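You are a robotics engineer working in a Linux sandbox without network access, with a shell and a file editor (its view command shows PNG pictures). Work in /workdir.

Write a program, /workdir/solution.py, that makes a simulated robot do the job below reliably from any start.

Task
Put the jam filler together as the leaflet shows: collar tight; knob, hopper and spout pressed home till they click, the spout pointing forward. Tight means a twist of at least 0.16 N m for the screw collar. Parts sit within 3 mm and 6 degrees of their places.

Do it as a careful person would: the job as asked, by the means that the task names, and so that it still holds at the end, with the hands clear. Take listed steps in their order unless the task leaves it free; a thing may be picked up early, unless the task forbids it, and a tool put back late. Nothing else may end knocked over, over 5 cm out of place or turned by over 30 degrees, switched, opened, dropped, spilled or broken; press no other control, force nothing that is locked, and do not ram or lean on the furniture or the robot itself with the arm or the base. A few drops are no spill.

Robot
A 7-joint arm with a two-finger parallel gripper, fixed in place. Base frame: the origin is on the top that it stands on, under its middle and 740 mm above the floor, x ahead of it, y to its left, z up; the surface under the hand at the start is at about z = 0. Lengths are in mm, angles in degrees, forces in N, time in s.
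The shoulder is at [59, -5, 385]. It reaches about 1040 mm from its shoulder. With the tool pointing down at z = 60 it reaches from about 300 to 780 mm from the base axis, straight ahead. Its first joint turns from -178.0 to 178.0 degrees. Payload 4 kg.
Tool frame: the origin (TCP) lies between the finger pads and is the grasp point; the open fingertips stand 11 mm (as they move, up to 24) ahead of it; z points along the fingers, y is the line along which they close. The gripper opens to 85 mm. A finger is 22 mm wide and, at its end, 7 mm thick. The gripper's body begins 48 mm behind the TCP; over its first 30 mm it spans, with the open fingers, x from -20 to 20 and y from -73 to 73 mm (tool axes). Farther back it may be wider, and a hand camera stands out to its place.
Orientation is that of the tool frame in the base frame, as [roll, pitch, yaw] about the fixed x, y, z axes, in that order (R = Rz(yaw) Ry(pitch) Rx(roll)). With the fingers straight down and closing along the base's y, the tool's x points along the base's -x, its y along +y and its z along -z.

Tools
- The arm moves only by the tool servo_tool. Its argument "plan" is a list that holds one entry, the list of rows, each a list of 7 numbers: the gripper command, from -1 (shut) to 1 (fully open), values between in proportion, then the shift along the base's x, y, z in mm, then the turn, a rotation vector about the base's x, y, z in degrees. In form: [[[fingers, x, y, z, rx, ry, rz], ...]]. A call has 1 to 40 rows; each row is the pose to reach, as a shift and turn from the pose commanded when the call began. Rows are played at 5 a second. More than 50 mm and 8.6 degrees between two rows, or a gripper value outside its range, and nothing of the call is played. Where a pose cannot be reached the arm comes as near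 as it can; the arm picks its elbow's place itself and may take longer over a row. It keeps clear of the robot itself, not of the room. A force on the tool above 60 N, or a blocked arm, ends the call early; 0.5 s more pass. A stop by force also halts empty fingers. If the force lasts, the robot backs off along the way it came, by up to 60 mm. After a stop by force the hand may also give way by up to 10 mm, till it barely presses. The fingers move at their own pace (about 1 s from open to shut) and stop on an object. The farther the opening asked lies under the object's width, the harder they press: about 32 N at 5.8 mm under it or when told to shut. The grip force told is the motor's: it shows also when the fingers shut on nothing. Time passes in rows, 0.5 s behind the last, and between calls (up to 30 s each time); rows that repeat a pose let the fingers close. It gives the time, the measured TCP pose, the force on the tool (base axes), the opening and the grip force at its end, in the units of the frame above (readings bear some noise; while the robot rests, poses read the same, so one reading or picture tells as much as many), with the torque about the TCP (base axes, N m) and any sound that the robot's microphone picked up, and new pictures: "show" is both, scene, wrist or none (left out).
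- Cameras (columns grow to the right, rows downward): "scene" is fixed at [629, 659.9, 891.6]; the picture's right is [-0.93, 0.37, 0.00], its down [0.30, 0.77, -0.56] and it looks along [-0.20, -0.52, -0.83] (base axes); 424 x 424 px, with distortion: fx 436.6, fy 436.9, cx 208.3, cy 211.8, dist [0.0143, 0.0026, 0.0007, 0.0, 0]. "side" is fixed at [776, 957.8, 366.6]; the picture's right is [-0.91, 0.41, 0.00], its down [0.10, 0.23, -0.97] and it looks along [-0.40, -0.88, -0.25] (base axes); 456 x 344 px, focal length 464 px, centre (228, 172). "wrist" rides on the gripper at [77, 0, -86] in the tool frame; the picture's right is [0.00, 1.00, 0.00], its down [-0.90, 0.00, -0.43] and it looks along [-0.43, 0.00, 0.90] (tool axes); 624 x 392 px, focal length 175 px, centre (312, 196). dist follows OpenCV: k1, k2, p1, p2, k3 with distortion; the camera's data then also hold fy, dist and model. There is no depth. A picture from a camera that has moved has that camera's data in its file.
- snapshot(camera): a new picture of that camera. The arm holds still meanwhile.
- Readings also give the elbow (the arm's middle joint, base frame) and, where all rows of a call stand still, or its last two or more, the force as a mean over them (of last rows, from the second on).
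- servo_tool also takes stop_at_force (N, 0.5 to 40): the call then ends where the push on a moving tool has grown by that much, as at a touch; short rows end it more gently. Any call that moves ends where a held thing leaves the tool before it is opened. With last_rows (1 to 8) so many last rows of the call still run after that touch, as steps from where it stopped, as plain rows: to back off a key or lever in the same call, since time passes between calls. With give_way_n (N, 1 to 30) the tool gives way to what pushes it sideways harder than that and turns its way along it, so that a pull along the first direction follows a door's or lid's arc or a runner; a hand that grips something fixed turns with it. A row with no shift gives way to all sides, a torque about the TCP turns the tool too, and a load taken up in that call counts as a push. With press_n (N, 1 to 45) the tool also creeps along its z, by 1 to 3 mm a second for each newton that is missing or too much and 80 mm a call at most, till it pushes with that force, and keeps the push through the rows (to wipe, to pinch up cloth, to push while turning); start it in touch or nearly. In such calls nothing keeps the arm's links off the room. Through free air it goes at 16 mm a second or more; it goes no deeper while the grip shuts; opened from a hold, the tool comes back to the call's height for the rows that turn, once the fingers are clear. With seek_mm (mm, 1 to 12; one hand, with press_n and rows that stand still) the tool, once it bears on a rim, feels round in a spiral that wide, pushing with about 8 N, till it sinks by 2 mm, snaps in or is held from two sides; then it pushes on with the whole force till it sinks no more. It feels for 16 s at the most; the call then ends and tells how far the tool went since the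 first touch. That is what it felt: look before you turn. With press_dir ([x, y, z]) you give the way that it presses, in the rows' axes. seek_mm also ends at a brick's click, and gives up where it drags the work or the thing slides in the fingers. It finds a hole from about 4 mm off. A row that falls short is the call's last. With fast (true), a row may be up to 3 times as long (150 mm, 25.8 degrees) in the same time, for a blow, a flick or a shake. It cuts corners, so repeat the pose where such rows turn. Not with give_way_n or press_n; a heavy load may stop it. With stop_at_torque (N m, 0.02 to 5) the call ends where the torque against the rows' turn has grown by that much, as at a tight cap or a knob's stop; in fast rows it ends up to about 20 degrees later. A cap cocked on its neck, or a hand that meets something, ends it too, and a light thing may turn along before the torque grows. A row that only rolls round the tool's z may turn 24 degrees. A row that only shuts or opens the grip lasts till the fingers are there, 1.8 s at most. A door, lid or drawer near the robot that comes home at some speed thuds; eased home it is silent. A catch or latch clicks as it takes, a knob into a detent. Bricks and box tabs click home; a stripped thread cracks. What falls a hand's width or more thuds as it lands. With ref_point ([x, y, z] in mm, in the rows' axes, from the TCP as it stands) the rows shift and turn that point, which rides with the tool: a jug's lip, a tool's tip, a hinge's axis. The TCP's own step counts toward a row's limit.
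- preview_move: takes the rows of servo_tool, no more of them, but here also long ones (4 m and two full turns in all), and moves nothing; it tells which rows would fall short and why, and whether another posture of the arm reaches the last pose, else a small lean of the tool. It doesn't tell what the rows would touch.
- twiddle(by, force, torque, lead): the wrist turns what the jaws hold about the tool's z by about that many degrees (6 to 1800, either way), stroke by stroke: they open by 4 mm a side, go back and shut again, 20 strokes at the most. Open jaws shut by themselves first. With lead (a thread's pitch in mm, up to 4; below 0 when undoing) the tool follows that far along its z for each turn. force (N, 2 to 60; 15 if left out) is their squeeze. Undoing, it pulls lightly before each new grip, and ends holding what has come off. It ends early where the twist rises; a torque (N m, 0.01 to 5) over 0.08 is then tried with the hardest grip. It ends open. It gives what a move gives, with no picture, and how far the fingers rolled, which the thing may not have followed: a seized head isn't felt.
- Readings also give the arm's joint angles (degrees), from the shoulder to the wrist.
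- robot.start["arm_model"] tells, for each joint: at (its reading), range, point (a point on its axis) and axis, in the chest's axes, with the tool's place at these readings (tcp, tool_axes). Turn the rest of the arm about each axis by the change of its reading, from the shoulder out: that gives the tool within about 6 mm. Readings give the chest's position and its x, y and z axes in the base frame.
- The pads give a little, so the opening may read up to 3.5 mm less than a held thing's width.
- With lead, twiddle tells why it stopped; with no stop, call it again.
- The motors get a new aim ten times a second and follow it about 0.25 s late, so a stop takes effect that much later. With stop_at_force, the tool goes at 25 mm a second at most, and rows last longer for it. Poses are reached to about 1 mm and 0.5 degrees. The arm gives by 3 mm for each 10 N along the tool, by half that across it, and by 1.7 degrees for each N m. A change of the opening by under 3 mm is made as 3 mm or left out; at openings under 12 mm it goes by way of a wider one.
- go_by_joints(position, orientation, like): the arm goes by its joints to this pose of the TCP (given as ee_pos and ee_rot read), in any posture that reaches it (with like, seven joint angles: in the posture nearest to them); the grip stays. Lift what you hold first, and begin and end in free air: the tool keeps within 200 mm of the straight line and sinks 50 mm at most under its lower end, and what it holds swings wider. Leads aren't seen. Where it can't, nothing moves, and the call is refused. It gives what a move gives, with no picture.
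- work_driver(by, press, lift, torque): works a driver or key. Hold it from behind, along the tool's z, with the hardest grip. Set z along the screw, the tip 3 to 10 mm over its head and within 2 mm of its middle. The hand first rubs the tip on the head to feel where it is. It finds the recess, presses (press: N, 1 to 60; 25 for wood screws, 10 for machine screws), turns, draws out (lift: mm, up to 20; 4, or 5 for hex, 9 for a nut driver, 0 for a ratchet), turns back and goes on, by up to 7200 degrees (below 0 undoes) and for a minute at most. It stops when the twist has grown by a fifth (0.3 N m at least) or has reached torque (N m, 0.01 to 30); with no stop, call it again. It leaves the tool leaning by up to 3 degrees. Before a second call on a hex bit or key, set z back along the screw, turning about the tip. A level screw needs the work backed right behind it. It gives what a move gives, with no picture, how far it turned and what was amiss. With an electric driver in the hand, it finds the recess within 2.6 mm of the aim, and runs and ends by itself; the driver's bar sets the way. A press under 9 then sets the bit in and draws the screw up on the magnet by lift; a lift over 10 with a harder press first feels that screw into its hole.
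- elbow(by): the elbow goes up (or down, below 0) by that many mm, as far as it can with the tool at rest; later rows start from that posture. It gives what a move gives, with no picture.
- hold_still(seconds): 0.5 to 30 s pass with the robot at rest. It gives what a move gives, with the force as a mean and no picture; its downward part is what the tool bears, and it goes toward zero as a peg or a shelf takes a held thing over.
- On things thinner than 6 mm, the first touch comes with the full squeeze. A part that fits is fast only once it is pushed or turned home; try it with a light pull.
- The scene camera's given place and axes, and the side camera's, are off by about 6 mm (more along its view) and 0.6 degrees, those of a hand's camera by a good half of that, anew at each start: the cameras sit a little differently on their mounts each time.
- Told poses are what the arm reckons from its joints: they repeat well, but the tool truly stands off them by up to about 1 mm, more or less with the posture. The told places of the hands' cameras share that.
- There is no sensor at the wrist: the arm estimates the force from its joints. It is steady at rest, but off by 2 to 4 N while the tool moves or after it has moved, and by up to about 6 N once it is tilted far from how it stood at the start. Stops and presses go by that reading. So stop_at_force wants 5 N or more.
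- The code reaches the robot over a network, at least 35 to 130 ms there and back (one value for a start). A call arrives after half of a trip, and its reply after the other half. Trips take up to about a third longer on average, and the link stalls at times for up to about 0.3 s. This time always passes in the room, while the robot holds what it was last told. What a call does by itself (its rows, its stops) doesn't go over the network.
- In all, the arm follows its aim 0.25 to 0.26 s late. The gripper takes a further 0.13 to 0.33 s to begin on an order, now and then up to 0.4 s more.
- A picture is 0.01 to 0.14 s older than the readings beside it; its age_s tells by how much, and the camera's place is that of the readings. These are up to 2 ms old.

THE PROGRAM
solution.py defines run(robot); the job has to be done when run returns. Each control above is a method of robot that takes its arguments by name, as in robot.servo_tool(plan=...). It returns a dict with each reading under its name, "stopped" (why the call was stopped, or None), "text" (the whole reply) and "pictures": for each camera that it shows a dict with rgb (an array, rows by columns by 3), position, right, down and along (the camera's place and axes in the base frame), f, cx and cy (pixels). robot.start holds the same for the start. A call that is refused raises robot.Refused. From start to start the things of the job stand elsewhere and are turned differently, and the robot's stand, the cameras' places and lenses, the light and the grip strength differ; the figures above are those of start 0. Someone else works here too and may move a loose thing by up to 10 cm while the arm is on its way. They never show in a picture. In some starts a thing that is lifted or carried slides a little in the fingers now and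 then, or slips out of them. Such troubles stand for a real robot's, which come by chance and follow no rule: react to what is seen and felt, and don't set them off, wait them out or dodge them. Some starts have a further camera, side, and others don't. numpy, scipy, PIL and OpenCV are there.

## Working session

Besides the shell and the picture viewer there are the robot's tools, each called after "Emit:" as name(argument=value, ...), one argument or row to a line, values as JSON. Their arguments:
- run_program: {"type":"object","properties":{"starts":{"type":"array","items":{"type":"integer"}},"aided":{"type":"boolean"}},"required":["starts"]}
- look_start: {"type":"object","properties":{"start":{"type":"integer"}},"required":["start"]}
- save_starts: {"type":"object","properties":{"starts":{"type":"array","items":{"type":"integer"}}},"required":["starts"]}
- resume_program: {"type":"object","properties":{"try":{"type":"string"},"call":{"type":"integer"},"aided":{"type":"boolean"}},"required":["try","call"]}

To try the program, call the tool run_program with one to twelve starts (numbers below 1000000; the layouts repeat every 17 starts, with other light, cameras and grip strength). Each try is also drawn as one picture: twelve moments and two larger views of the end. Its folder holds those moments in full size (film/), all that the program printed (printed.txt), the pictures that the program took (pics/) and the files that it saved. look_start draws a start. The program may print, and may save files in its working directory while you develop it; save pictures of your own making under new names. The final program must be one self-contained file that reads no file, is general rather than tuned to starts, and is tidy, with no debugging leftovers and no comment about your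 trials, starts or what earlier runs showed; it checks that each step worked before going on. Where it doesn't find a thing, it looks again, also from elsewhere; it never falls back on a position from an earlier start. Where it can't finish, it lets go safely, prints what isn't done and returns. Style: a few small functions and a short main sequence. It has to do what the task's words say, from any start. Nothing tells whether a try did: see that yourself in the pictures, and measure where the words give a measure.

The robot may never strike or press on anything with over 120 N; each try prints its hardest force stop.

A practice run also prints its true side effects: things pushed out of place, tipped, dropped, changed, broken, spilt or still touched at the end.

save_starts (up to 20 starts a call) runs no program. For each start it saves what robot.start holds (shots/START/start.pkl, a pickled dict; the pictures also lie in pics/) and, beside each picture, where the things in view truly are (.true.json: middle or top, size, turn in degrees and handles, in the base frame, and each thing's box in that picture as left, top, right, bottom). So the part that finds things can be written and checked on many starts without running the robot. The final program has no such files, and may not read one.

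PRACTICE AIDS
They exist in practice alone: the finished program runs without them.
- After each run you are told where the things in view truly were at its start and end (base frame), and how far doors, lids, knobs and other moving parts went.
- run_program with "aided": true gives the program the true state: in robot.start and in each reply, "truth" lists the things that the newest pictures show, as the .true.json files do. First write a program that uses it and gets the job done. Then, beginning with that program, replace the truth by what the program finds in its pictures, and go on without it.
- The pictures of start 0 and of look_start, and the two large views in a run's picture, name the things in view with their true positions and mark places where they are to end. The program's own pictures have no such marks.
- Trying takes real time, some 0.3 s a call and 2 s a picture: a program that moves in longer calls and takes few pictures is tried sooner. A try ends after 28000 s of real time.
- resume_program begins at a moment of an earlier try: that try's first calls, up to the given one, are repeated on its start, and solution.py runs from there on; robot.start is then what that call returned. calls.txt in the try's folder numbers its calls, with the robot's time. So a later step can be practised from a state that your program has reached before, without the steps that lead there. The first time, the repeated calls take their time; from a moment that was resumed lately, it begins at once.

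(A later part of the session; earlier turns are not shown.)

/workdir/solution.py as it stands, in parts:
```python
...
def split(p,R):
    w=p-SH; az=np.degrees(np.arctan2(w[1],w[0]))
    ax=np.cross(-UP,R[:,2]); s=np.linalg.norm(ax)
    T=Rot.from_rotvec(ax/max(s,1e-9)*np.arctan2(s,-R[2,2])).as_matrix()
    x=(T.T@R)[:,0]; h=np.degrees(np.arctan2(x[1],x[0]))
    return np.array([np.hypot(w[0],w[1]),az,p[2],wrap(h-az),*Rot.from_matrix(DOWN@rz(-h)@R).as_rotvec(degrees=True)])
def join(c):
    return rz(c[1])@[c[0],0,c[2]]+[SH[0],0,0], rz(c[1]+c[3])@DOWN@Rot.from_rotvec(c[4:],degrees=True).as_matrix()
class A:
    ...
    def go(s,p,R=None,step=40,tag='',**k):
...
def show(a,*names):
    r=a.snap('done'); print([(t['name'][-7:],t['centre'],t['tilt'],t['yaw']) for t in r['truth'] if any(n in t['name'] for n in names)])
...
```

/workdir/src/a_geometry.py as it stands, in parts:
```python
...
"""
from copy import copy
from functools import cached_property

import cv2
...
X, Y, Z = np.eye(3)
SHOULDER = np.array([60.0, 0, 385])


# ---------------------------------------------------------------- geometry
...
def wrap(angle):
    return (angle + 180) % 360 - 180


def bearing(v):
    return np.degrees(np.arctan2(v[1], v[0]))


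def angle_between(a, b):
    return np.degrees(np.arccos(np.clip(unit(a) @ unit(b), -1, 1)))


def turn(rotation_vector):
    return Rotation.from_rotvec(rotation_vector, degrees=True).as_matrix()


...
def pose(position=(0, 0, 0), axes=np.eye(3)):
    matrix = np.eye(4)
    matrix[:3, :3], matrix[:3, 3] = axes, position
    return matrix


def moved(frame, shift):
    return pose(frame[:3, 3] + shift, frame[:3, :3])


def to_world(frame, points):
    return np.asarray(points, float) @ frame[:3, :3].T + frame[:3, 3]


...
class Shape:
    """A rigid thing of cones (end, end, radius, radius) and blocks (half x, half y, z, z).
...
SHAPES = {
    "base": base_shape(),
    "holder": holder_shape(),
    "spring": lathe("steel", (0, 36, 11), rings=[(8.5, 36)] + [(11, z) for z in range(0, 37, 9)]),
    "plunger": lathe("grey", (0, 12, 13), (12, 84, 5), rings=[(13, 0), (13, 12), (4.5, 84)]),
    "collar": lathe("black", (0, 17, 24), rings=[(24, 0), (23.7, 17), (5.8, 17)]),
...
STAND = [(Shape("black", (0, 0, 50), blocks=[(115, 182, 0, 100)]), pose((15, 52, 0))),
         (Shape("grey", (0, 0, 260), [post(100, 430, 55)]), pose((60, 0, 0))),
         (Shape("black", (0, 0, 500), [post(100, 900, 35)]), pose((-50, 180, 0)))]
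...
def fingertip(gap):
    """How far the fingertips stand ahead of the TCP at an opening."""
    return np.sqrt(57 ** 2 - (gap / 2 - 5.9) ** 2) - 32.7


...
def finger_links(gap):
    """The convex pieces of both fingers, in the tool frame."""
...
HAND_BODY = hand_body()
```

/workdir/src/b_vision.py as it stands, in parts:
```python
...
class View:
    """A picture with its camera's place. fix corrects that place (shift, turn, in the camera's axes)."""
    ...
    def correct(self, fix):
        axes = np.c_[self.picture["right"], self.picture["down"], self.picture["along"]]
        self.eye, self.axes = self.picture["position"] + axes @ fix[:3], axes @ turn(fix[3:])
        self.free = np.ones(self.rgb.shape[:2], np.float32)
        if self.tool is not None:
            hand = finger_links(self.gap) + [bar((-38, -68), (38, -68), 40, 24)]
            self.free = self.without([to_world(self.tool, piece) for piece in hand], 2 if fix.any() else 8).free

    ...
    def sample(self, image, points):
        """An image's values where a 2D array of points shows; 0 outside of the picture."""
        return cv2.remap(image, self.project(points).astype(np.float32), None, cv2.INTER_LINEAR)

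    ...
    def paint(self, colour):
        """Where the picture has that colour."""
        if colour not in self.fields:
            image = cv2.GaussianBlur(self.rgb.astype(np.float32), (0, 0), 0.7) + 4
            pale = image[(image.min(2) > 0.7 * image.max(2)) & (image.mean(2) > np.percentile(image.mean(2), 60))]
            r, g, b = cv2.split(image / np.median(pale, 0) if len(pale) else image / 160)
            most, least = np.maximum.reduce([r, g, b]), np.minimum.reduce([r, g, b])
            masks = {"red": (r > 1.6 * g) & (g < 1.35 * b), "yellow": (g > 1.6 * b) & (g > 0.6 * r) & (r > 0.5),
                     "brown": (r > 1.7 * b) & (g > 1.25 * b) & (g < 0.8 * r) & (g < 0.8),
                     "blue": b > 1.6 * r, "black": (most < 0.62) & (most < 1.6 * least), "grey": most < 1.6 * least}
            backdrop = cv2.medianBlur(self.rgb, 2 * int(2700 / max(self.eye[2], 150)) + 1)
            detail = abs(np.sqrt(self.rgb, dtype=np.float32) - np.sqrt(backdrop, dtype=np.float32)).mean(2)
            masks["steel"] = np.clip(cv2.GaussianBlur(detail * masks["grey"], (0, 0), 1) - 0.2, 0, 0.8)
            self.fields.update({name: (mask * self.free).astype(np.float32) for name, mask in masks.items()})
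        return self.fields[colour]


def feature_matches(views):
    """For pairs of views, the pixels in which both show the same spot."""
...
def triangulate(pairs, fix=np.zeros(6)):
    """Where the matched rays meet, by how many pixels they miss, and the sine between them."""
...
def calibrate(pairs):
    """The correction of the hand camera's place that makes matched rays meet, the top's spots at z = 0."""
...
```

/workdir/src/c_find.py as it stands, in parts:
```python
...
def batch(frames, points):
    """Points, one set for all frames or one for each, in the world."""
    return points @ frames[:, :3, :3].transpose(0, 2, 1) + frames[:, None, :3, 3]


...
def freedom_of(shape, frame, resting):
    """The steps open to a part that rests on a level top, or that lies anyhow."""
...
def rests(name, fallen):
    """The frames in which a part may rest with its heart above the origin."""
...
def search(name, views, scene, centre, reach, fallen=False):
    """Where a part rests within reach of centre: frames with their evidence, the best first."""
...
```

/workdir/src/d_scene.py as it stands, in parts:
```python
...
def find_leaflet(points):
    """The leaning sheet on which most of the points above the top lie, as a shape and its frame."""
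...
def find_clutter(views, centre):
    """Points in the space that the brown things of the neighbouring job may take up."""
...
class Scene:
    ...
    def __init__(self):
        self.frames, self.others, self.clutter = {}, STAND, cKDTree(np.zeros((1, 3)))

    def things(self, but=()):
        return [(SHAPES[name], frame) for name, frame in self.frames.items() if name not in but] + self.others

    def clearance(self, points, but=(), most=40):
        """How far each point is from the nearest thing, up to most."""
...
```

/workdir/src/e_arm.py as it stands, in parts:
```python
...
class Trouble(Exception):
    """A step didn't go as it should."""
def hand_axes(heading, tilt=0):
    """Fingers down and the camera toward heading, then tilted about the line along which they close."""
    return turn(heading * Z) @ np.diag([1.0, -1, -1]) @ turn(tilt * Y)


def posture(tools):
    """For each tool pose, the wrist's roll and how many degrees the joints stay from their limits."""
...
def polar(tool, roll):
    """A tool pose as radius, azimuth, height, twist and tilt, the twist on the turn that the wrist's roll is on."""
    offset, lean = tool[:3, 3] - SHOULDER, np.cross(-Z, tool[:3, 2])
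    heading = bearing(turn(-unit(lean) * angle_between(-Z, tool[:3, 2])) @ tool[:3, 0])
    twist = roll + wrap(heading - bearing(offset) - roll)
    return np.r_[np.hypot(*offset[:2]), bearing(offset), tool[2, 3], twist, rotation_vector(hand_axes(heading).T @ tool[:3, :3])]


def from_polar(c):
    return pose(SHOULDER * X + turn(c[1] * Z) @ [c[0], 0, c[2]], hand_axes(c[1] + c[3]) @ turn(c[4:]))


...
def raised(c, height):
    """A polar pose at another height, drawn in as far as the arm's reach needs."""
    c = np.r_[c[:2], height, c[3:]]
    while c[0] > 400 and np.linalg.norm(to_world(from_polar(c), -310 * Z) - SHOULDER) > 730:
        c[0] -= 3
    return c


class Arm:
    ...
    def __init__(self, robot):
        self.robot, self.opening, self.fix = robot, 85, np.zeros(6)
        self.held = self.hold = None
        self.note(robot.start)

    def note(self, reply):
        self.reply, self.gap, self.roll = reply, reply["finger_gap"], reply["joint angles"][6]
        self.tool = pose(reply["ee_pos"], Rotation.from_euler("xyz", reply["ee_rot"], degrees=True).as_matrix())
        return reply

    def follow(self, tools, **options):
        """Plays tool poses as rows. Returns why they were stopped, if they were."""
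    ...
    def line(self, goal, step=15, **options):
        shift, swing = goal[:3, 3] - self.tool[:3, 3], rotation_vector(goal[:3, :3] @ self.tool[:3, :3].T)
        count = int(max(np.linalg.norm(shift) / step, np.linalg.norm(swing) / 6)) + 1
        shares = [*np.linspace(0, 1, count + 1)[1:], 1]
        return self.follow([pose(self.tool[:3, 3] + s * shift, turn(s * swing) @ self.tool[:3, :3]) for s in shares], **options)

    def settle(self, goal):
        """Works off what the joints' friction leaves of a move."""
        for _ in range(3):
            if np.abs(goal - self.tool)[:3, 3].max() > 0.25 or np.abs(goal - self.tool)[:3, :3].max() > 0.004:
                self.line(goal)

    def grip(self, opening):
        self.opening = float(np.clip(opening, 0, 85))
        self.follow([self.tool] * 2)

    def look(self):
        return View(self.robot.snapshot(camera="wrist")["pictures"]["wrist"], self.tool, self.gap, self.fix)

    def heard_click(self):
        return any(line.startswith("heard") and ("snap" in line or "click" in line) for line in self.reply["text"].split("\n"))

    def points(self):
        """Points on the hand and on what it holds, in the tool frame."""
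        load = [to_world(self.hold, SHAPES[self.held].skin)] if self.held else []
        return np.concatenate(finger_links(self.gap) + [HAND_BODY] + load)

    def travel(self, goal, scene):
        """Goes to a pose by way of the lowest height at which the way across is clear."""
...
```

```bash
cd /workdir && cat > src/f_plan.py <<'E'


# ---------------------------------------------------------------- choosing poses

Grasp = namedtuple("Grasp", "tool width cost")  # the tool's pose is in the part's frame
Plan = namedtuple("Plan", "cost grasp goal")

# Where a part is pinched: height on its axis and width, each with how far the fingertips reach past it.
PINCHES = {
    "spring": [(30, 22.7, 7), (26, 22.7, 1.5)],
    "plunger": [(72, 10, 11), (45, 10, 0), (45, 10, -2)],
    "collar": [(11, 48.8, 7), (11, 48.8, 3), (9, 48.8, 0)],
    "knob": [(22, 38, 8), (22, 38, 2)],
    "ball": [(9, 18, 6.5), (9, 18, 4), (9, 18, 2)],
    "hopper": [(88, 5, 10)],
    "lid": [(29, 23.7, 12), (29, 23.7, 7), (29, 23.7, 2)],
    "spout": [(25, 23, 6), (25, 23, 1.5), (25, 23, 0)],
}
OPEN_BY, RELEASE_BY = 14, 8


def pinches(point, closing, width, depth, cost):
    """Grasps from all round that close along one line on a point."""
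    first = Z if abs(closing[2]) < 0.5 else X
    approaches = [turn(closing * angle) @ first for angle in range(0, 360, 15)]
    return [Grasp(pose(point + (depth - fingertip(width)) * z, np.c_[np.cross(y, z), y, z]), width, cost)
            for z in approaches for y in (closing, -closing)]


@cache
def grasps(name):
    found = []
    for rank, (height, width, depth) in enumerate(PINCHES[name]):
        for spin in range(0, 180, 30 if name == "spout" else 15):
            closing = turn(spin * Z) @ Y
            flats = name == "spout" and spin % 60
            for offset in (-43, 43) if name == "hopper" else (0,):
                found += pinches(height * Z + offset * closing, closing, 20 if flats else width, depth, 0.5 * rank)
    if name == "spout":
        for depth in (4, 2, 0):
            found += pinches(np.array([0, -4, 29]), Z, 58, depth + 2, 2) + pinches(np.array([0, -24, 54]), Z, 8, depth, 3)
    return found


def strain(scene, tools, width, opening, name):
    """How awkward each tool pose is for a grip of a width that opens so far; infinite where it can't be had."""
    cost, slack = np.full(len(tools), np.inf), posture(tools)[1]
    fingers = np.concatenate(finger_links(opening) + finger_links(width)[::5])
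    possible = (slack > 0) & (tools[:, 2, 2] < -0.6) & ((tools[:, 2, :3] @ fingers.T).min(1) + tools[:, 2, 3] > 1.2)
    if possible.any():
        near = scene.clearance(batch(tools[possible], fingers), [name], 20).min(1) - 1
        far = scene.clearance(batch(tools[possible], HAND_BODY), [name]).min(1) - 3
        cost[possible] = (15 / (slack[possible] + 3) + 3 * (1 + tools[possible, 2, 2]) ** 0.5
                          + 6 / np.maximum(near, 1e-6) + 30 / np.maximum(far, 1e-6))
    return np.where(cost < 60, cost, np.inf)


def picks(scene, name, frame):
    """The grasps by which a part can be taken where it lies, each with its cost, the easiest first."""
    found = []
    for width in {grasp.width for grasp in grasps(name)}:
        some = [grasp for grasp in grasps(name) if grasp.width == width]
        costs = strain(scene, frame @ np.array([grasp.tool for grasp in some]), width, width + OPEN_BY, name)
        hand = np.concatenate(finger_links(width + OPEN_BY) + [HAND_BODY])
        found += [(cost + grasp.cost, grasp) for cost, grasp in zip(costs, some)
                  if cost < np.inf and SHAPES[name].distance(to_world(grasp.tool, hand)).min() > 1.5]
    return sorted(found, key=lambda item: item[0])


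def best_plan(scene, name, frame, goals, goal_costs):
    """The easiest grasp that takes a part from a frame to one of the goal frames, or None."""
    plans, tried = [], set()
    for cost, grasp in picks(scene, name, frame):
        kind = tuple(grasp.tool[2].round(2)) if SHAPES[name].round else len(tried)
        if kind not in tried and len(tried) < 80:
            tried.add(kind)
            costs = cost + goal_costs + strain(scene, goals @ grasp.tool, grasp.width, grasp.width + RELEASE_BY, name)
            plans.append(Plan(costs.min(), grasp, goals[costs.argmin()]))
    return min((plan for plan in plans if plan.cost < np.inf), key=lambda plan: plan.cost, default=None)


def viewpoint(scene, arm, point, earlier):
    """A tool pose from which the hand camera has a clear sight of a point, from another side than earlier views."""
    azimuth, tools, costs = bearing(point - SHOULDER), [], []
    for distance, lean, tilt, twist in product((210, 260, 320), (-20, 0, 18, 36), (0, 20), range(-120, 121, 30)):
        axes = turn(turn(azimuth * Z) @ Y * -lean) @ hand_axes(azimuth + twist, tilt)
        sight = axes @ turn(-15 * Y) @ Z
        tools.append(pose(point - distance * sight - axes @ CAMERA, axes))
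        apart = min([angle_between(sight, point - view.eye) for view in earlier] + [50])
        costs.append(distance / 70 - apart / 10 + abs(twist - arm.roll) / 150)
    tools = np.array(tools)
    rays = np.linspace(point, batch(tools, CAMERA[None])[:, 0], 16, axis=1)[:, 3:]
    blocked = np.maximum(25 - scene.clearance(rays).min(1), 0)
    hand = scene.clearance(batch(tools, np.concatenate(finger_links(arm.gap))[::4])).min(1)
    costs = costs + strain(scene, tools, arm.gap, arm.gap, None) + blocked / 6 + np.where(hand < 25, 50, 0)
    if costs.min() > 50:
        raise Trouble("there is no room to look from")
    return tools[costs.argmin()]
E
cat > src/g_job.py <<'E'


# ---------------------------------------------------------------- looking

# The least evidence for a thing in pictures from the survey's height, and from close by.
ENOUGH = {"base": (0.15, 0.15), "holder": (0.15, 0.15), "hopper": (0.2, 0.2), "lid": (0.25, 0.25), "collar": (0.2, 0.2),
          "knob": (0.25, 0.25), "ball": (0.15, 0.15), "plunger": (0.16, 0.16), "spout": (0.05, 0.08), "spring": (0.04, 0.06)}


def likely_middles(picture):
    """Places on the top round which the fixed camera sees most red and blue, the best first."""
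    view, steps = View(picture), np.arange(-900, 901, 6)
    grid = np.stack(np.meshgrid(steps, steps, [10]), -1)[:, :, 0] + SHOULDER * X
    radius = np.linalg.norm((grid - SHOULDER)[..., :2], axis=2)
    weight = cv2.GaussianBlur(view.sample(view.paint("red") + view.paint("blue"), grid) * (radius < 900), (0, 0), 20)
    while True:
        middle = grid.reshape(-1, 3)[(weight * (radius > 250)).argmax()]
        weight[np.linalg.norm(grid - middle, axis=2) < 250] = 0
        yield middle


def overview(arm, scene, middle, spread):
    """Pictures from high up, from a ring round a place."""
    ring = [(-1, -0.8, -110), (0, -1.2, -75), (0.9, -0.6, -35), (0.1, 0, 0), (0.9, 0.6, 35), (0, 1.2, 75), (-1, 0.8, 110)]
    views = []
    for out, aside, twist in ring[::-1] if arm.roll > 0 else ring:
        axes = hand_axes(bearing(middle - SHOULDER) + twist)
        place = middle + turn(bearing(middle - SHOULDER) * Z) @ [out * spread, aside * spread, 0] - axes @ CAMERA
        c = raised(polar(pose(place, axes), twist), 310)
        arm.travel(from_polar(np.r_[np.clip(c[0], 280, 670), c[1:]]), scene)
        views.append(arm.look())
    return views


def take_stock(scene, views, middle, names, fallen):
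    """Searches the views for things and notes those that show."""
    for name in names:
        frame, evidence = search(name, views, scene, middle, 430, fallen)[0]
        note("survey", name, frame, evidence)
        if evidence > ENOUGH[name][0]:
            scene.frames[name] = frame


def survey(arm, scene):
    """Corrects the hand camera's place and finds the job's things and what else stands about."""
    arm.grip(85)
    for middle in islice(likely_middles(arm.robot.start["pictures"]["scene"]), 4):
        views = overview(arm, scene, middle, 150)
        arm.fix = arm.fix + calibrate(feature_matches(views))
        for view in views:
            view.correct(arm.fix)
        points, miss, sine = triangulate(feature_matches(views))
        scene.others, scene.views = STAND + find_leaflet(points[(abs(miss) < 1) & (sine > 0.12)]), views
        scene.clutter = cKDTree(np.r_[find_clutter(views, middle), scene.clutter.data])
        take_stock(scene, views, middle, ["base"], False)
        if "base" in scene.frames:
            return take_stock(scene, views, middle, [name for name in ENOUGH if name != "base"], False)
    raise Trouble("the filler's base wasn't found")


def look_at(arm, scene, point, count):
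    views = []
    for _ in range(count):
        arm.travel(viewpoint(scene, arm, point, views), scene)
        views.append(arm.look())
    return views


def heart_of(scene, name):
    return to_world(scene.frames[name], SHAPES[name].heart)


def locate(arm, scene, name):
    """Finds a loose part from close by, searching wider where it isn't where it was."""
    for spread in (110, 190, 60, 230, 150):
        if name not in scene.frames:
            middle = to_world(scene.frames["base"], -60 * Y)
            take_stock(scene, overview(arm, scene, middle, spread), middle, [name], True)
        if name in scene.frames:
            place = heart_of(scene, name)
            views = look_at(arm, scene, place, 3 if name == "spout" else 2)
            frame, evidence = search(name, views, scene, place, 60 if name == "spout" else 20)[0]
            note("close", name, frame, evidence)
            if evidence < ENOUGH[name][1]:
                frame, evidence = search(name, views, scene, place, 180, True)[0]
                note("wider", name, frame, evidence)
            scene.frames[name] = frame
            if evidence < ENOUGH[name][1]:
                del scene.frames[name]
            elif np.linalg.norm(heart_of(scene, name) - place) < 50:
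                return
    raise Trouble(f"the {name} wasn't found")


def refit_base(arm, scene, views):
    """Takes the base's place, and with it that of the parts on it, from new views."""
    old, shape = scene.frames["base"], SHAPES["base"]
    covers = [(SHAPES[name], scene.frames[name]) for name in scene.fitted]
    covers += [(SHAPES[arm.held], arm.tool @ arm.hold)] if arm.held else []
    frame, evidence = fit(shape, old, views, freedom_of(shape, old, True), covers)
    note("refit", "base", frame, evidence)
    if evidence < 0.25:
        frame, evidence = search("base", views, scene, old[:3, 3], 150)[0]
        note("wider", "base", frame, evidence)
        if evidence < ENOUGH["base"][1]:
            raise Trouble("the base isn't in sight")
    for name in ["base", *scene.fitted]:
        scene.frames[name] = frame @ np.linalg.inv(old) @ scene.frames[name]


def refit_held(arm, view):
    """Takes from a view how the held part sits in the fingers."""
    x, y, z = arm.tool[:3, :3].T
    frame, none = arm.tool @ arm.hold, np.zeros(3)
    freedom = [[*1.5 * x, *none], [*2 * z, *none], [*0.4 * y, *none], [*none, *2 * y]]
    freedom += [[*none, *5 * frame[:3, 2]]] * (arm.held == "spout")
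    frame, evidence = fit(SHAPES[arm.held], frame, [view], np.array(freedom), stiffness=0.002)
    note("held", arm.held, frame, evidence, arm.tool @ arm.hold)
    arm.hold = np.linalg.inv(arm.tool) @ frame


# ---------------------------------------------------------------- handling

# In the base's frame, whose front faces -y: a part's x, and the heights of its foot
# where it meets its seat, where it is let go and where it ends.
Seat = namedtuple("Seat", "x mouth free end")
SEATS = {"spring": Seat(24, 105, 88, 45), "plunger": Seat(24, 105, 81, 81), "collar": Seat(24, 165, 104.5, 93.5),
         "knob": Seat(24, 165, 153, 153), "spout": Seat(72, 60, 44.5, 44), "ball": Seat(-56, 66, 62, 26),
         "hopper": Seat(-56, 60, 45, 45), "lid": Seat(-56, 145, 138, 138)}


def seat_frame(scene, name, height, spin=0):
    return scene.frames["base"] @ pose((SEATS[name].x, 0, height), turn(spin * Z))


def seat_plan(scene, name, frame):
    """How to take a part from a frame to its seat. The spout's nozzle has to stay off the barrel."""
    spins = np.arange(-45, 196, 15) if name == "spout" else np.arange(0, 360, 15)
    goals = np.array([seat_frame(scene, name, SEATS[name].free, spin) for spin in spins])
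    return best_plan(scene, name, frame, goals, (name == "spout") * ((spins != 0) * 3 + abs(spins) / 60))


def pick(arm, scene, name, grasp):
    """Takes a part, after a last look from right above it, and lifts it clear."""
    shape, frame = SHAPES[name], scene.frames[name]
    tool = frame @ grasp.tool
    lowest = to_world(tool, np.concatenate(finger_links(grasp.width))[:, :])[:, 2].min()
    above = (to_world(frame, shape.skin)[:, 2].max() - lowest + 18) * Z
    arm.grip(grasp.width + OPEN_BY)
    arm.travel(moved(tool, above), scene)
    view = arm.look()
    seen, evidence = fit(shape, frame, [view], freedom_of(shape, frame, True) / 2, scene.things([name]))
    note("hover", name, seen, evidence, frame)
    if evidence < 0.1 or np.linalg.norm(to_world(seen, shape.heart) - heart_of(scene, name)) > 4:
        raise Trouble(f"the {name} isn't where it was")
    tool = seen @ grasp.tool
    if arm.line(moved(tool, 8 * Z), stop_at_force=10) or arm.line(tool, 4, stop_at_force=10):
        raise Trouble(f"the fingers met something on the way to the {name}")
    arm.settle(tool)
    arm.grip(0)
    if abs(arm.gap - grasp.width) > 4:
        raise Trouble(f"the fingers closed to {arm.gap} mm on the {name}")
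    hold = np.linalg.inv(arm.tool) @ seen
    arm.held, arm.hold = name, moved(hold, Y * (np.linalg.inv(grasp.tool)[1, 3] - hold[1, 3]))
    arm.line(moved(arm.tool, 30 * Z), 10)


def let_go(arm, scene):
    """Opens the fingers a little and draws them up clear of the part."""
    name, arm.held = arm.held, None
    scene.frames[name] = arm.tool @ arm.hold
    arm.grip(arm.gap + RELEASE_BY)
    arm.line(moved(arm.tool, 40 * Z), 10)


def aim(arm, scene, name, spin):
    """Brings the held part right over its seat. Returns the tool's pose for letting it go."""
    seat = SEATS[name]
    arm.travel(seat_frame(scene, name, seat.mouth + 55, spin) @ np.linalg.inv(arm.hold), scene)
    for height in (seat.mouth + 12, seat.mouth + 4):
        view = arm.look()
        refit_held(arm, view)
        refit_base(arm, scene, [view])
        tool = seat_frame(scene, name, height, spin) @ np.linalg.inv(arm.hold)
        arm.travel(tool, scene) if np.linalg.norm((tool - arm.tool)[:2, 3]) > 10 else arm.line(tool)
    arm.settle(tool)
    return moved(tool, (seat.free - height) * Z)


def lower(arm, name, tool):
    """Lowers the held part into its seat, feeling for the opening if it bears on the rim."""
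    seat = SEATS[name]
    for attempt in range(3):
        stopped = arm.line(moved(tool, -1.5 * Z), 4, stop_at_force=8)
        note("lower", name, arm.tool @ arm.hold, arm.tool[2, 3] - tool[2, 3], text=f"{stopped} {arm.reply['ft_force']}")
        if arm.tool[2, 3] - tool[2, 3] < min(5, (seat.mouth - seat.free) / 2):
            return
        arm.follow([arm.tool] * 3, press_n=10, press_dir=[0, 0, -1], seek_mm=4)
        note("seek", name, arm.tool @ arm.hold, arm.tool[2, 3] - tool[2, 3], text=arm.reply["text"][-300:])
        tool = moved(tool, (arm.tool - tool)[:3, 3] * [1, 1, 0])
    arm.line(moved(arm.tool, (seat.mouth - seat.free + 15) * Z))
    raise Trouble(f"the {name} doesn't go in")


def push_till_click(arm, name):
    for force in (24, 34):
        if not arm.clicked:
            arm.follow([arm.tool] * 8, press_n=force, press_dir=[0, 0, -1])
            note("push", name, arm.tool, force, text=f"{arm.clicked} {arm.reply['ft_force']}")


def check_seated(arm, scene, name, height):
    """Looks whether a part sits in its seat with its foot at a height, and notes how it sits."""
    shape, spin = SHAPES[name], bearing((np.linalg.inv(scene.frames["base"]) @ scene.frames[name])[:3, 0])
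    scene.frames[name] = expected = seat_frame(scene, name, height, spin)
    views = look_at(arm, scene, to_world(expected, shape.skin[:, 2].max() * Z), 2)
    covers = [(SHAPES[other], scene.frames[other]) for other in ["base", *scene.fitted] if other != name]
    frame, evidence = fit(shape, expected, views, freedom_of(shape, expected, False) / 2, covers, 0.001)
    note("seated", name, frame, evidence, expected)
    return frame


def put(arm, scene, name):
    """Puts a loose part into its seat."""
    locate(arm, scene, name)
    plan = seat_plan(scene, name, scene.frames[name])
    if plan is None or plan.cost > 25:
        plan = move_aside(arm, scene, name, plan)
    note("plan", name, plan.goal, plan.cost, text=f"tilt {angle_between((plan.goal @ plan.grasp.tool)[:3, 2], -Z):.0f} width {plan.grasp.width} rank {plan.grasp.cost}")
    spin = bearing((np.linalg.inv(scene.frames["base"]) @ plan.goal)[:3, 0])
    pick(arm, scene, name, plan.grasp)
    arm.clicked = False
    lower(arm, name, aim(arm, scene, name, spin))
    if name == "knob":
        push_till_click(arm, name)
    let_go(arm, scene)
    scene.frames[name] = check_seated(arm, scene, name, SEATS[name].free if name == "collar" else SEATS[name].end)
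    scene.fitted.append(name)


def free_spot(scene, name):
    """A bare, roomy place on the top, within easy reach and near the base."""
    steps = np.arange(-350, 351, 10)
    grid = np.stack(np.meshgrid(steps, steps, [0]), -1)[:, :, 0] + scene.frames["base"][:3, 3]
    bare = np.max([view.sample(view.paint("pale"), grid) for view in scene.views], 0) > 0.5
    room = np.minimum(cv2.distanceTransform(np.pad(bare, 1).astype(np.uint8), cv2.DIST_L2, 3)[1:-1, 1:-1] * 10 - 30,
                      scene.clearance(grid + 12 * Z, [name], 120))
    reach = np.linalg.norm((grid - SHOULDER)[..., :2], axis=2)
    return grid.reshape(-1, 3)[(room - np.maximum(abs(reach - 480) - 100, 0) / 2).argmax()]


def lay_down(arm, scene, frame):
    """Sets the held part down on the top."""
    tool = frame @ np.linalg.inv(arm.hold)
    arm.travel(moved(tool, 30 * Z), scene)
    arm.line(moved(tool, -1 * Z), 3, stop_at_force=7)
    let_go(arm, scene)


def move_aside(arm, scene, name, direct):
    """Lays a part down anew so that it can be taken to its seat. Returns the plan for that."""
    spot, options = free_spot(scene, name), []
    for frame in rests(name, True)[::1 if SHAPES[name].round else 2]:
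        onward = abs(frame[2, 1]) < 0.5 and seat_plan(scene, name, moved(frame, spot))
        options += [(onward.cost, moved(frame, spot))] if onward else []
    plan = options and best_plan(scene, name, scene.frames[name], np.array([o[1] for o in options]), np.array([o[0] for o in options]))
    if direct and (not plan or direct.cost < plan.cost + 5):
        return direct
    if not plan:
        raise Trouble(f"the {name} can't be grasped where it lies")
    note("aside", name, plan.goal, plan.cost, text=f"width {plan.grasp.width} rank {plan.grasp.cost}")
    pick(arm, scene, name, plan.grasp)
    lay_down(arm, scene, plan.goal)
    raise Trouble(f"the {name} has been laid down anew")


def upright_hand(scene, name, point, width, opening, headings, tilts=(0,)):
    """The easiest tool pose with the fingers down and their tips at a point."""
    axes = [hand_axes(bearing(scene.frames["base"][:3, 0]) + heading, tilt) for heading in headings for tilt in tilts]
    tools = np.array([pose(point - fingertip(width) * a[:, 2], a) for a in axes])
    costs = strain(scene, tools, width, opening, name) + abs(posture(tools)[0]) / 100
    if costs.min() == np.inf:
        raise Trouble(f"the {name} can't be reached")
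    return tools[costs.argmin()]


def tighten(arm, scene, name):
    """Screws the collar down till it is tight."""
    tool = upright_hand(scene, name, seat_frame(scene, name, scene.frames[name][2, 3] + 4)[:3, 3], 49, 63, range(0, 360, 15))
    arm.grip(63)
    arm.travel(moved(tool, 70 * Z), scene)
    if arm.line(tool, stop_at_force=10):
        raise Trouble("the fingers met something on the way to the collar")
    arm.settle(tool)
    for _ in range(4):
        reply = arm.note(arm.robot.twiddle(by=720, force=30, torque=0.3, lead=3))
        note("twiddle", name, arm.tool, arm.tool[2, 3], text=reply["text"][-200:])
        if reply["stopped"]:
            break
    arm.opening = arm.gap
    arm.line(moved(arm.tool, 75 * Z))
    scene.frames[name] = check_seated(arm, scene, name, SEATS[name].end)
    if "twist" not in (reply["stopped"] or ""):
        raise Trouble("the collar isn't tight")


def point_forward(arm, scene, name):
    """Turns the loose spout by its nozzle till it points forward."""
    for _ in range(4):
        local = np.linalg.inv(scene.frames["base"]) @ scene.frames[name]
        spin = wrap(bearing(local[:3, 0]) - 75) + 75
        if abs(spin) < 2.5:
            return
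        arc = np.array([seat_frame(scene, name, SEATS[name].end, s) for s in np.linspace(spin, 0, int(abs(spin) / 5) + 2)])
        options = [grasp for radius in (32, 45) for grasp in pinches(np.array([0, -radius, 52]), X, 8, 6, 0) if grasp.tool[2, 2] < -0.8]
        costs = np.array([strain(scene, arc @ grasp.tool, 8, 22, name) for grasp in options])
        reached = (np.cumsum(costs, 1) < np.inf).sum(1)
        best = min(range(len(options)), key=lambda i: (-reached[i], costs[i, :reached[i]].sum()))
        if reached[best] < 2:
            raise Trouble("the spout's nozzle can't be reached")
        tools = arc[:reached[best]] @ options[best].tool
        note("turn", name, arc[0], spin, text=f"{reached[best]} of {len(arc)}")
        arm.grip(22)
        arm.travel(moved(tools[0], 30 * Z), scene)
        if arm.line(tools[0], 5, stop_at_force=10):
            raise Trouble("the fingers met something on the way to the nozzle")
        arm.grip(0)
        arm.follow([*tools, tools[-1]])
        arm.settle(tools[-1])
        arm.held, arm.hold = name, np.linalg.inv(options[best].tool)
        let_go(arm, scene)
        scene.frames[name] = check_seated(arm, scene, name, SEATS[name].end)
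    raise Trouble("the spout doesn't point forward")


def press_home(arm, scene, name):
    """Presses the spout on its bend, or the hopper on its floor, with shut fingers till it clicks."""
    if arm.clicked:
        return
    spot, headings = ((0, -6, 58), (0, 180)) if name == "spout" else ((0, 0, 42.5), range(0, 360, 15))
    tool = upright_hand(scene, name, to_world(seat_frame(scene, name, SEATS[name].end), spot), 0, 0, headings, (0, -5, 5))
    above = moved(tool, (25 if name == "spout" else 80) * Z)
    arm.grip(0)
    arm.travel(above, scene)
    arm.line(moved(tool, 8 * Z), stop_at_force=10)
    arm.settle(moved(tool, 8 * Z))
    arm.line(moved(tool, -4 * Z), 2, stop_at_force=7)
    push_till_click(arm, name)
    arm.line(above)
    if not arm.clicked:
        raise Trouble(f"the {name} didn't click")


STEPS = [(put, "spring"), (put, "plunger"), (put, "collar"), (tighten, "collar"), (put, "knob"),
         (put, "spout"), (point_forward, "spout"), (press_home, "spout"),
         (put, "ball"), (put, "hopper"), (press_home, "hopper"), (put, "lid")]


def back_off(arm, scene):
    """Sets down what is held and takes the hand up."""
    if arm.held:
        frame = arm.tool @ arm.hold
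        arm.line(moved(arm.tool, 30 * Z))
        spot = free_spot(scene, arm.held)
        lay_down(arm, scene, moved(frame, spot - frame[:3, 3] * [1, 1, 0] - to_world(frame, SHAPES[arm.held].skin)[:, 2].min() * Z))
    arm.grip(max(arm.gap + RELEASE_BY, 40))
    arm.line(moved(arm.tool, np.clip(220 - arm.tool[2, 3], 20, 80) * Z))


def persist(step, arm, scene, name):
    """Does a step, trying again after trouble. Tells whether it worked."""
    for _ in range(5):
        try:
            step(arm, scene, name)
            return True
        except Trouble as trouble:
            print(f"{step.__name__} {name}: {trouble}")
            back_off(arm, scene)
    return False


def run(robot):
    arm, scene = Arm(robot), Scene()
    survey(arm, scene)
    for index, (step, name) in enumerate(STEPS):
        if not persist(step, arm, scene, name):
            print("Not done:", ", ".join(f"{step.__name__} {name}" for step, name in STEPS[index:]))
            return
    arm.line(moved(arm.tool, 50 * Z))
    print("The jam filler is put together.")
E
python - <<'E'
s=open('/workdir/src/a_geometry.py').read()
s=s.replace("from copy import copy\nfrom functools import cached_property\n","from collections import namedtuple\nfrom copy import copy\nfrom functools import cache, cached_property\nfrom itertools import islice, product\n")
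s=s.replace("SHOULDER = np.array([60.0, 0, 385])\n","SHOULDER = np.array([60.0, 0, 385])\nCAMERA = np.array([77.0, 0, -86])  # in the tool frame\n")
open('/workdir/src/a_geometry.py','w').write(s)
s=open('/workdir/src/d_scene.py').read()
s=s.replace("        self.frames, self.others, self.clutter = {}, STAND, cKDTree(np.zeros((1, 3)))\n","        self.frames, self.fitted, self.views = {}, [], []\n        self.others, self.clutter = STAND, cKDTree(np.zeros((1, 3)))\n")
open('/workdir/src/d_scene.py','w').write(s)
s=open('/workdir/src/e_arm.py').read()
old=s[s.index("    def heard_click"):s.index("    def points")]
s=s.replace(old,"")
s=s.replace("        self.held = self.hold = None\n","        self.held, self.hold, self.clicked = None, None, False\n")
s=s.replace("        return reply\n\n    def follow",'''        self.clicked |= any(line.startswith("heard") and ("snap" in line or "click" in line) for line in reply["text"].split("\\n"))
        return reply

    def follow''')
open('/workdir/src/e_arm.py','w').write(s)
s=open('/workdir/src/b_vision.py').read()
s=s.replace('''"grey": most < 1.6 * least}''','''"grey": most < 1.6 * least,
                     "pale": (least > 0.6) & (most < 1.25 * least)}''')
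open('/workdir/src/b_vision.py','w').write(s)
E
cat > dev/hook.py <<'E'


# ======================= development hooks (not part of the final file)
import pickle as _pk, time as _time, traceback as _tb
_SHORT={'jam filler base':'base','spring':'spring','plunger':'plunger','valve ball':'ball','hopper lid':'lid','screw collar':'collar','red plunger knob':'knob','spout':'spout','jam hopper':'hopper','parts holder':'holder'}
_S=dict(truth={},log=[],calls=0,t0=_time.time(),arm=None,scene=None,looks=0)
def note(kind,name,frame,value,before=None,text=''):
    sk=SHAPES[name].skin; w=to_world(frame,sk); c=to_world(frame,(sk.min(0)+sk.max(0))/2); t=_S['truth'].get(name); e=''
    if t is not None and kind in('survey','close','wider','refit','held','hover','seated'):
        e=f"err {(c-t['centre']).round(1)} tilt {angle_between(frame[:3,2],Z):.0f}/{t['tilt']}"+(f" yaw {wrap(bearing(frame[:3,0])-t['yaw']):.1f}" if name in('base','spout') else '')
    elif kind in('survey','close','wider','refit','held','hover','seated'): e=f"at {c.round(1)} tilt {angle_between(frame[:3,2],Z):.0f}"
    if before is not None: e+=f" d {(c-to_world(before,(sk.min(0)+sk.max(0))/2)).round(1)}"
    print(f"{_S['calls']:3d} {_time.time()-_S['t0']:3.0f}s {kind} {name} {value:.2f} {e} {text}".replace('\n',' | '),flush=True)
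    a,sc=_S['arm'],_S['scene']
    _S['log'].append(('note',dict(kind=kind,name=name,frame=frame,value=value,before=before,call=_S['calls'],frames=dict(sc.frames),fitted=list(sc.fitted),held=a.held,hold=a.hold,fix=a.fix,truth=dict(_S['truth']))))
class _Robot:
    def __init__(s,r): s.r=r; s.start=r.start; s.Refused=r.Refused
    def __getattr__(s,k):
        def f(**kw):
            r=getattr(s.r,k)(**kw); _S['calls']+=1
            for t in r.get('truth') or []:
                if t['name'] in _SHORT: _S['truth'][_SHORT[t['name']]]=t
            a=_S['arm']
            if k=='snapshot': _S['log'].append(('look',dict(picture=r['pictures'][kw['camera']],tool=a.tool,gap=a.gap,call=_S['calls'],truth=dict(_S['truth']))))
            else:
                _S['log'].append(('move',dict(call=_S['calls'],reply={x:y for x,y in r.items() if x not in('truth','pictures')},kw={x:y for x,y in kw.items() if x!='plan'},truth=dict(_S['truth']))))
                h=[l for l in r['text'].split('\n') if l.startswith('heard')]
                if h or (r['stopped'] and 'as was asked' not in r['stopped'] and k!='twiddle'): print(f"{_S['calls']:3d}      *",h,r['stopped'],r['ee_pos'],r['finger_gap'],flush=True)
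            return r
        return f
_Arm,_Scene,_run,_persist=Arm,Scene,run,persist
class Arm(_Arm):
    def __init__(s,r): _S['arm']=s; super().__init__(r)
class Scene(_Scene):
    def __init__(s): _S['scene']=s; super().__init__()
def _state():
    a,sc=_S['arm'],_S['scene']
    return dict(call=_S['calls'],fix=a.fix,opening=a.opening,clicked=a.clicked,frames=dict(sc.frames),fitted=list(sc.fitted),others=[(s.blocks,f) for s,f in sc.others[3:]],clutter=sc.clutter.data,truth=dict(_S['truth']))
def persist(step,arm,scene,name):
    print(f"--- {_S['calls']} {step.__name__} {name}",flush=True); _S['log'].append(('state',dict(step=(step.__name__,name),**_state())))
    return _persist(step,arm,scene,name)
def _restore(arm,scene,log,st):
    arm.fix,arm.opening,arm.clicked=st['fix'],st['opening'],st['clicked']; scene.frames,scene.fitted=dict(st['frames']),list(st['fitted'])
    scene.others=STAND+[(Shape('grey',(0,0,0),blocks=b),f) for b,f in st['others']]; scene.clutter=cKDTree(st['clutter']); _S['calls']=st['call']; _S['truth']=dict(st['truth'])
    scene.views=[View(d['picture'],d['tool'],d['gap'],arm.fix) for k,d in log if k=='look'][:7]
def run(robot):
    global survey
    if RESUME:
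        log=_pk.load(open(f'/workdir/runs/{RESUME[0]}/log.pkl','rb')); st=[d for k,d in log if k=='state' and d['call']==RESUME[1]][0]
        survey=lambda arm,scene:_restore(arm,scene,log,st)
        _S['log']=[e for e in log if e[1]['call']<=RESUME[1] and not (e[0]=='state' and e[1]['call']==RESUME[1])]
        del STEPS[:[(s.__name__,n) for s,n in STEPS].index(st['step'])]
    if UNTIL: del STEPS[UNTIL:]
    try: _run(_Robot(robot))
    except Exception: _tb.print_exc(); print(_tb.format_exc())
    finally: _pk.dump(_S['log'],open('log.pkl','wb'))
E
cat > build.sh <<'E'
# usage: sh build.sh final | sh build.sh dev [RESUME tuple] [UNTIL]
cd /workdir
if [ "$1" = final ]; then cat src/*.py | grep -v '^ *note(' > solution.py
else (cat src/*.py; cat dev/hook.py; echo "RESUME=${2:-None}"; echo "UNTIL=${3:-None}") > solution.py; fi
python -c "import ast;ast.parse(open('solution.py').read())" && wc -l solution.py
E
sh build.sh dev
```

```text
1228 solution.py
```

Emit:
run_program(
  starts=[2],
  aided=true,
)

```text
start 2: the program ran to its end; ended at 682 s after 255 calls; force stops 0; side effects: none; picture: runs/015_start2/film.png
truly, at the start (base frame, mm): jam filler base middle [512.0, 37.0, 53.0], turned -133.0 degrees; spring middle [399.0, 178.0, 18.0], turned -157.0 degrees; plunger middle [340.0, -16.0, 42.0], turned -50.0 degrees; valve ball middle [430.0, -96.0, 9.0], turned 115.0 degrees; hopper lid middle [470.0, 218.0, 17.0], turned 45.0 degrees; screw collar middle [373.0, 107.0, 9.0], turned 21.0 degrees; red plunger knob middle [318.0, -84.0, 14.0], turned 166.0 degrees; spout middle [509.0, 317.0, 7.0], turned -57.0 degrees; jam hopper middle [696.0, 136.0, 60.0], turned 45.0 degrees; parts holder middle [643.0, 188.0, 13.0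], turned -135.0 degrees; leaflet middle [626.0, -175.0, 133.0], turned -135.0 degrees
truly, at the end (base frame, mm): jam filler base middle [512.0, 37.0, 53.0], turned -133.0 degrees; spring middle [494.0, 20.0, 63.0], turned -163.0 degrees; plunger middle [495.0, 19.0, 123.0], turned -20.0 degrees; valve ball middle [430.0, -96.0, 9.0], turned 115.0 degrees; hopper lid middle [470.0, 218.0, 17.0], turned 45.0 degrees; screw collar middle [305.0, 258.0, 9.0], turned -88.0 degrees; red plunger knob middle [318.0, -84.0, 14.0], turned 166.0 degrees; spout middle [509.0, 317.0, 7.0], turned -57.0 degrees; jam hopper middle [696.0, 136.0, 60.0], turned 45.0 degrees; parts holder middle [643.0, 188.0, 13.0], turned -135.0 degrees; gingerbread roof middle [176.0, -128.0, 10.0], turned -135.0 degrees
 the tool's z of: [240.0, -210.0] | the tool went since the first touch: [-0.2, -1.5, 0.0] | chest position: [0.1, 0.2, 384.8] | chest axes: [[1.0, 0.0, 0.0001], [0.0, 1.0, 0.0], [-0.0001, 0.0, 1.0]]
put collar: the collar doesn't go in
223 913s close collar 0.51 err [ 1.2  0.3 -0.5] tilt 0/0 
223 913s plan collar 6.18  tilt 15 width 48.8 rank 0.5
226 920s hover collar 0.50 err [ 1.   0.3 -0.5] tilt 0/0 d [-0.2  0.   0. ] 
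235 938s held collar 0.53 err [-0.3  0.  -1.3] tilt 4/4 d [-0.9 -0.4 -3.2] 
235 939s refit base 0.52 err [ 1.7  1.  -0.5] tilt 0/0 yaw -0.1 
237 942s held collar 0.50 err [-0.9  0.4 -1.5] tilt 0/1 d [-0.3  0.1  0.1] 
237 942s refit base 0.48 err [ 1.8  0.9 -0.5] tilt 0/0 yaw -0.0 
242 951s lower collar 47.11  stopped in row 7: the force on the tool changed by as much as was asked; the commanded pose now lies on the row's line, as far along as the tool got [-0.6, -0.1, -0.3]
243 986s seek collar 47.11   angles: [-4.8, 47.7, -18.1, 83.6, 16.9, 70.4, -1.5] | elbow: [368.2, -31.9, 669.9] | joints allow a turn about the tool's z of: [240.0, -210.0] | the tool went since the first touch: [0.3, -0.8, -0.1] | chest position: [0.1, 0.2, 384.8] | chest axes: [[1.0, 0.0, 0.0001], [0.0, 1.0, 0.0], [-0.0001, 0.0, 1.0]]
244 989s lower collar 46.61  stopped in row 3: the force on the tool changed by as much as was asked; the commanded pose now lies on the row's line, as far along as the tool got [0.3, -0.3, -0.4]
245 1024s seek collar 46.21  t angles: [-4.7, 47.8, -17.4, 83.4, 16.2, 70.4, -0.7] | elbow: [369.0, -31.0, 668.9] | joints allow a turn about the tool's z of: [240.0, -210.0] | the tool went since the first touch: [0.0, -1.0, 0.0] | chest position: [0.1, 0.2, 384.8] | chest axes: [[1.0, 0.0, 0.0001], [0.0, 1.0, 0.0], [-0.0001, 0.0, 1.0]]
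246 1026s lower collar 46.01  stopped in row 3: the force on the tool changed by as much as was asked; the commanded pose now lies on the row's line, as far along as the tool got [0.2, 2.0, 1.7]
247 1065s seek collar 45.91   angles: [-4.2, 47.6, -16.5, 83.5, 15.9, 70.3, 0.3] | elbow: [367.9, -28.9, 670.0] | joints allow a turn about the tool's z of: [240.0, -210.0] | the tool went since the first touch: [0.1, -1.6, -0.1] | chest position: [-0.0, 0.2, 384.8] | chest axes: [[1.0, 0.0, 0.0002], [0.0, 1.0, 0.0], [-0.0002, 0.0, 1.0]]
put collar: the collar doesn't go in
Not done: put collar, tighten collar, put knob, put spout, point_forward spout, press_home spout, put ball, put hopper, press_home hopper, put lid
```

```bash
cd /workdir; head -60 runs/015_start2/printed.txt | cut -c1-170
```

```text
 15  35s survey base 0.33 err [ 0.7  0.4 -0.5] tilt 0/0 yaw -0.1 
 15  41s survey holder 0.31 err [ 0.7  1.  -8. ] tilt 0/0 
 15  46s survey hopper 0.36 err [1.4 0.1 0. ] tilt 0/0 
 15  49s survey lid 0.44 err [0.6 0.7 0. ] tilt 0/0 
 15  52s survey collar 0.48 err [ 1.   0.5 -0.5] tilt 0/0 
 15  56s survey knob 0.43 err [1.2 1.2 0. ] tilt 0/0 
 15  59s survey ball 0.38 err [ 0.3 -0.9 -2.6] tilt 0/0 
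 15  62s survey plunger 0.29 err [-0.5 -0.3  0. ] tilt 0/0 
 15  71s survey spout 0.18 err [0.8 0.8 0.2] tilt 90/90 yaw -1.5 
 15  74s survey spring 0.12 err [ 1.9 -0.2  0. ] tilt 0/0 
--- 15 put spring
solution.py:735: RuntimeWarning: invalid value encountered in sqrt
  cost[possible] = (15 / (slack[possible] + 3) + 3 * (1 + tools[possible, 2, 2]) ** 0.5
 19 100s close spring 0.19 err [3.1 0.4 0. ] tilt 0/0 
 19 100s plan spring 6.04  tilt 15 width 22.7 rank 0.5
 22 105s hover spring 0.31 err [6.4 3.  0. ] tilt 0/0 d [3.3 2.6 0. ] 
put spring: the spring isn't where it was
 28 117s close spring 0.22 err [2.4 0.3 0. ] tilt 0/0 
 28 118s plan spring 6.04  tilt 15 width 22.7 rank 0.5
 31 125s hover spring 0.32 err [3.1 0.  0. ] tilt 0/0 d [ 0.7 -0.3  0. ] 
 40 139s held spring 0.33 err [-0.5 -0.8 -2.5] tilt 4/0 d [-3.1 -0.8 -2.5] 
 40 139s refit base 0.49 err [ 1.7  0.9 -0.5] tilt 0/0 yaw -0.1 
 42 143s held spring 0.34 err [-2.1 -0.9 -3.3] tilt 0/4 d [-1.7  0.2 -0.5] 
 42 143s refit base 0.49 err [ 1.5  0.7 -0.5] tilt 0/0 yaw 0.1 
 44 146s lower spring 13.27  stopped in row 5: the force on the tool changed by as much as was asked; the commanded pose now lies on the row's line, as far along as the t
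 45      * [] stopped in row 3: it sank and bears again, or is held from two sides; the commanded pose is now the measured one [500.8, 20.6, 130.7] 22.4
 45 161s seek spring -8.73   the tool's z of: [230.0, -230.0] | the tool went since the first touch: [-4.7, 0.1, -22.0] | chest position: [0.1, 0.2, 384.8] | chest axes: 
 46 164s lower spring -1.53  None [-0.2, -1.1, -0.9]
 52 174s seated spring 0.33 err [-2.  -0.   1.8] tilt 13/0 d [-4.3 -0.1  1.8] 
--- 52 put plunger
 56 186s close plunger 0.31 err [ 0.5 -0.1  0. ] tilt 0/0 
 56 186s plan plunger 4.59  tilt 15 width 10 rank 0.0
 59 194s hover plunger 0.35 err [0.7 0.2 0. ] tilt 0/0 d [0.2 0.3 0. ] 
 68 210s held plunger 0.31 err [0.5 0.7 0.2] tilt 1/0 d [-0.3  0.2 -0. ] 
 68 210s refit base 0.50 err [ 1.7  0.9 -0.5] tilt 0/0 yaw -0.1 
 70 213s held plunger 0.33 err [-0.7  0.9 -0.4] tilt 0/0 d [-0.6  0.2 -0.3] 
 70 214s refit base 0.48 err [ 1.8  0.9 -0.5] tilt 0/0 yaw 0.0 
 75 221s lower plunger -0.21  None [-1.1, -1.6, 4.8]
 81 234s seated plunger 0.30 err [ 0.6  0.5 -1.6] tilt 1/0 d [-0.9 -0.9 -1.6] 
--- 81 put collar
 85 245s close collar 0.50 err [ 1.6  0.7 -0.5] tilt 0/0 
 85 245s plan collar 6.34  tilt 15 width 48.8 rank 0.5
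 88 253s hover collar 0.57 err [ 2.1  0.6 -0.5] tilt 0/0 d [ 0.5 -0.1  0. ] 
 94 264s held collar 0.47 err [-0.2  0.3 -0.7] tilt 0/0 d [-1.7 -0.6 -0.9] 
 94 264s refit base 0.52 err [ 1.7  0.7 -0.5] tilt 0/0 yaw -0.0 
 96 266s held collar 0.49 err [-0.4 -0.4 -1.8] tilt 0/0 d [-0.4 -0.  -0.5] 
 96 267s refit base 0.50 err [ 1.8  1.  -0.5] tilt 0/0 yaw -0.0 
101 274s lower collar 46.61  stopped in row 7: the force on the tool changed by as much as was asked; the commanded pose now lies on the row's line, as far along as the t
102 302s seek collar 46.41  angles: [-7.1, 45.4, -19.9, 88.1, 17.5, 64.4, -1.7] | elbow: [355.0, -43.0, 682.0] | joints allow a turn about the tool's z of: [240.0, -210.0
103 304s lower collar 45.81  stopped in row 3: the force on the tool changed by as much as was asked; the commanded pose now lies on the row's line, as far along as the t
104 328s seek collar 45.21   angles: [-6.8, 45.3, -18.9, 88.1, 16.9, 64.0, -1.1] | elbow: [355.1, -41.0, 682.1] | joints allow a turn about the tool's z of: [240.0, -210.
105 331s lower collar 44.81  stopped in row 3: the force on the tool changed by as much as was asked; the commanded pose now lies on the row's line, as far along as the t
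106 365s seek collar 42.41   angles: [-6.5, 45.5, -18.1, 88.0, 16.1, 63.8, -1.1] | elbow: [355.9, -39.0, 680.9] | joints allow a turn about the tool's z of: [240.0, -210.
put collar: the collar doesn't go in
118 392s close collar 0.49 err [ 1.5  0.2 -0.5] tilt 0/0 
118 393s plan collar 6.20  tilt 15 width 48.8 rank 0.5
121 400s hover collar 0.50 err [ 1.5  0.4 -0.5] tilt 0/0 d [0.  0.3 0. ] 
127 414s held collar 0.47 err [-0.  -0.1 -1.4] tilt 0/0 d [-2.  -0.5 -1. ] 
127 414s refit base 0.51 err [ 1.5  0.8 -0.5] tilt 0/0 yaw -0.0 
129 418s held collar 0.49 err [-0.4 -0.4 -1.8] tilt 0/0 d [-0.5 -0.3 -0.7] 
```

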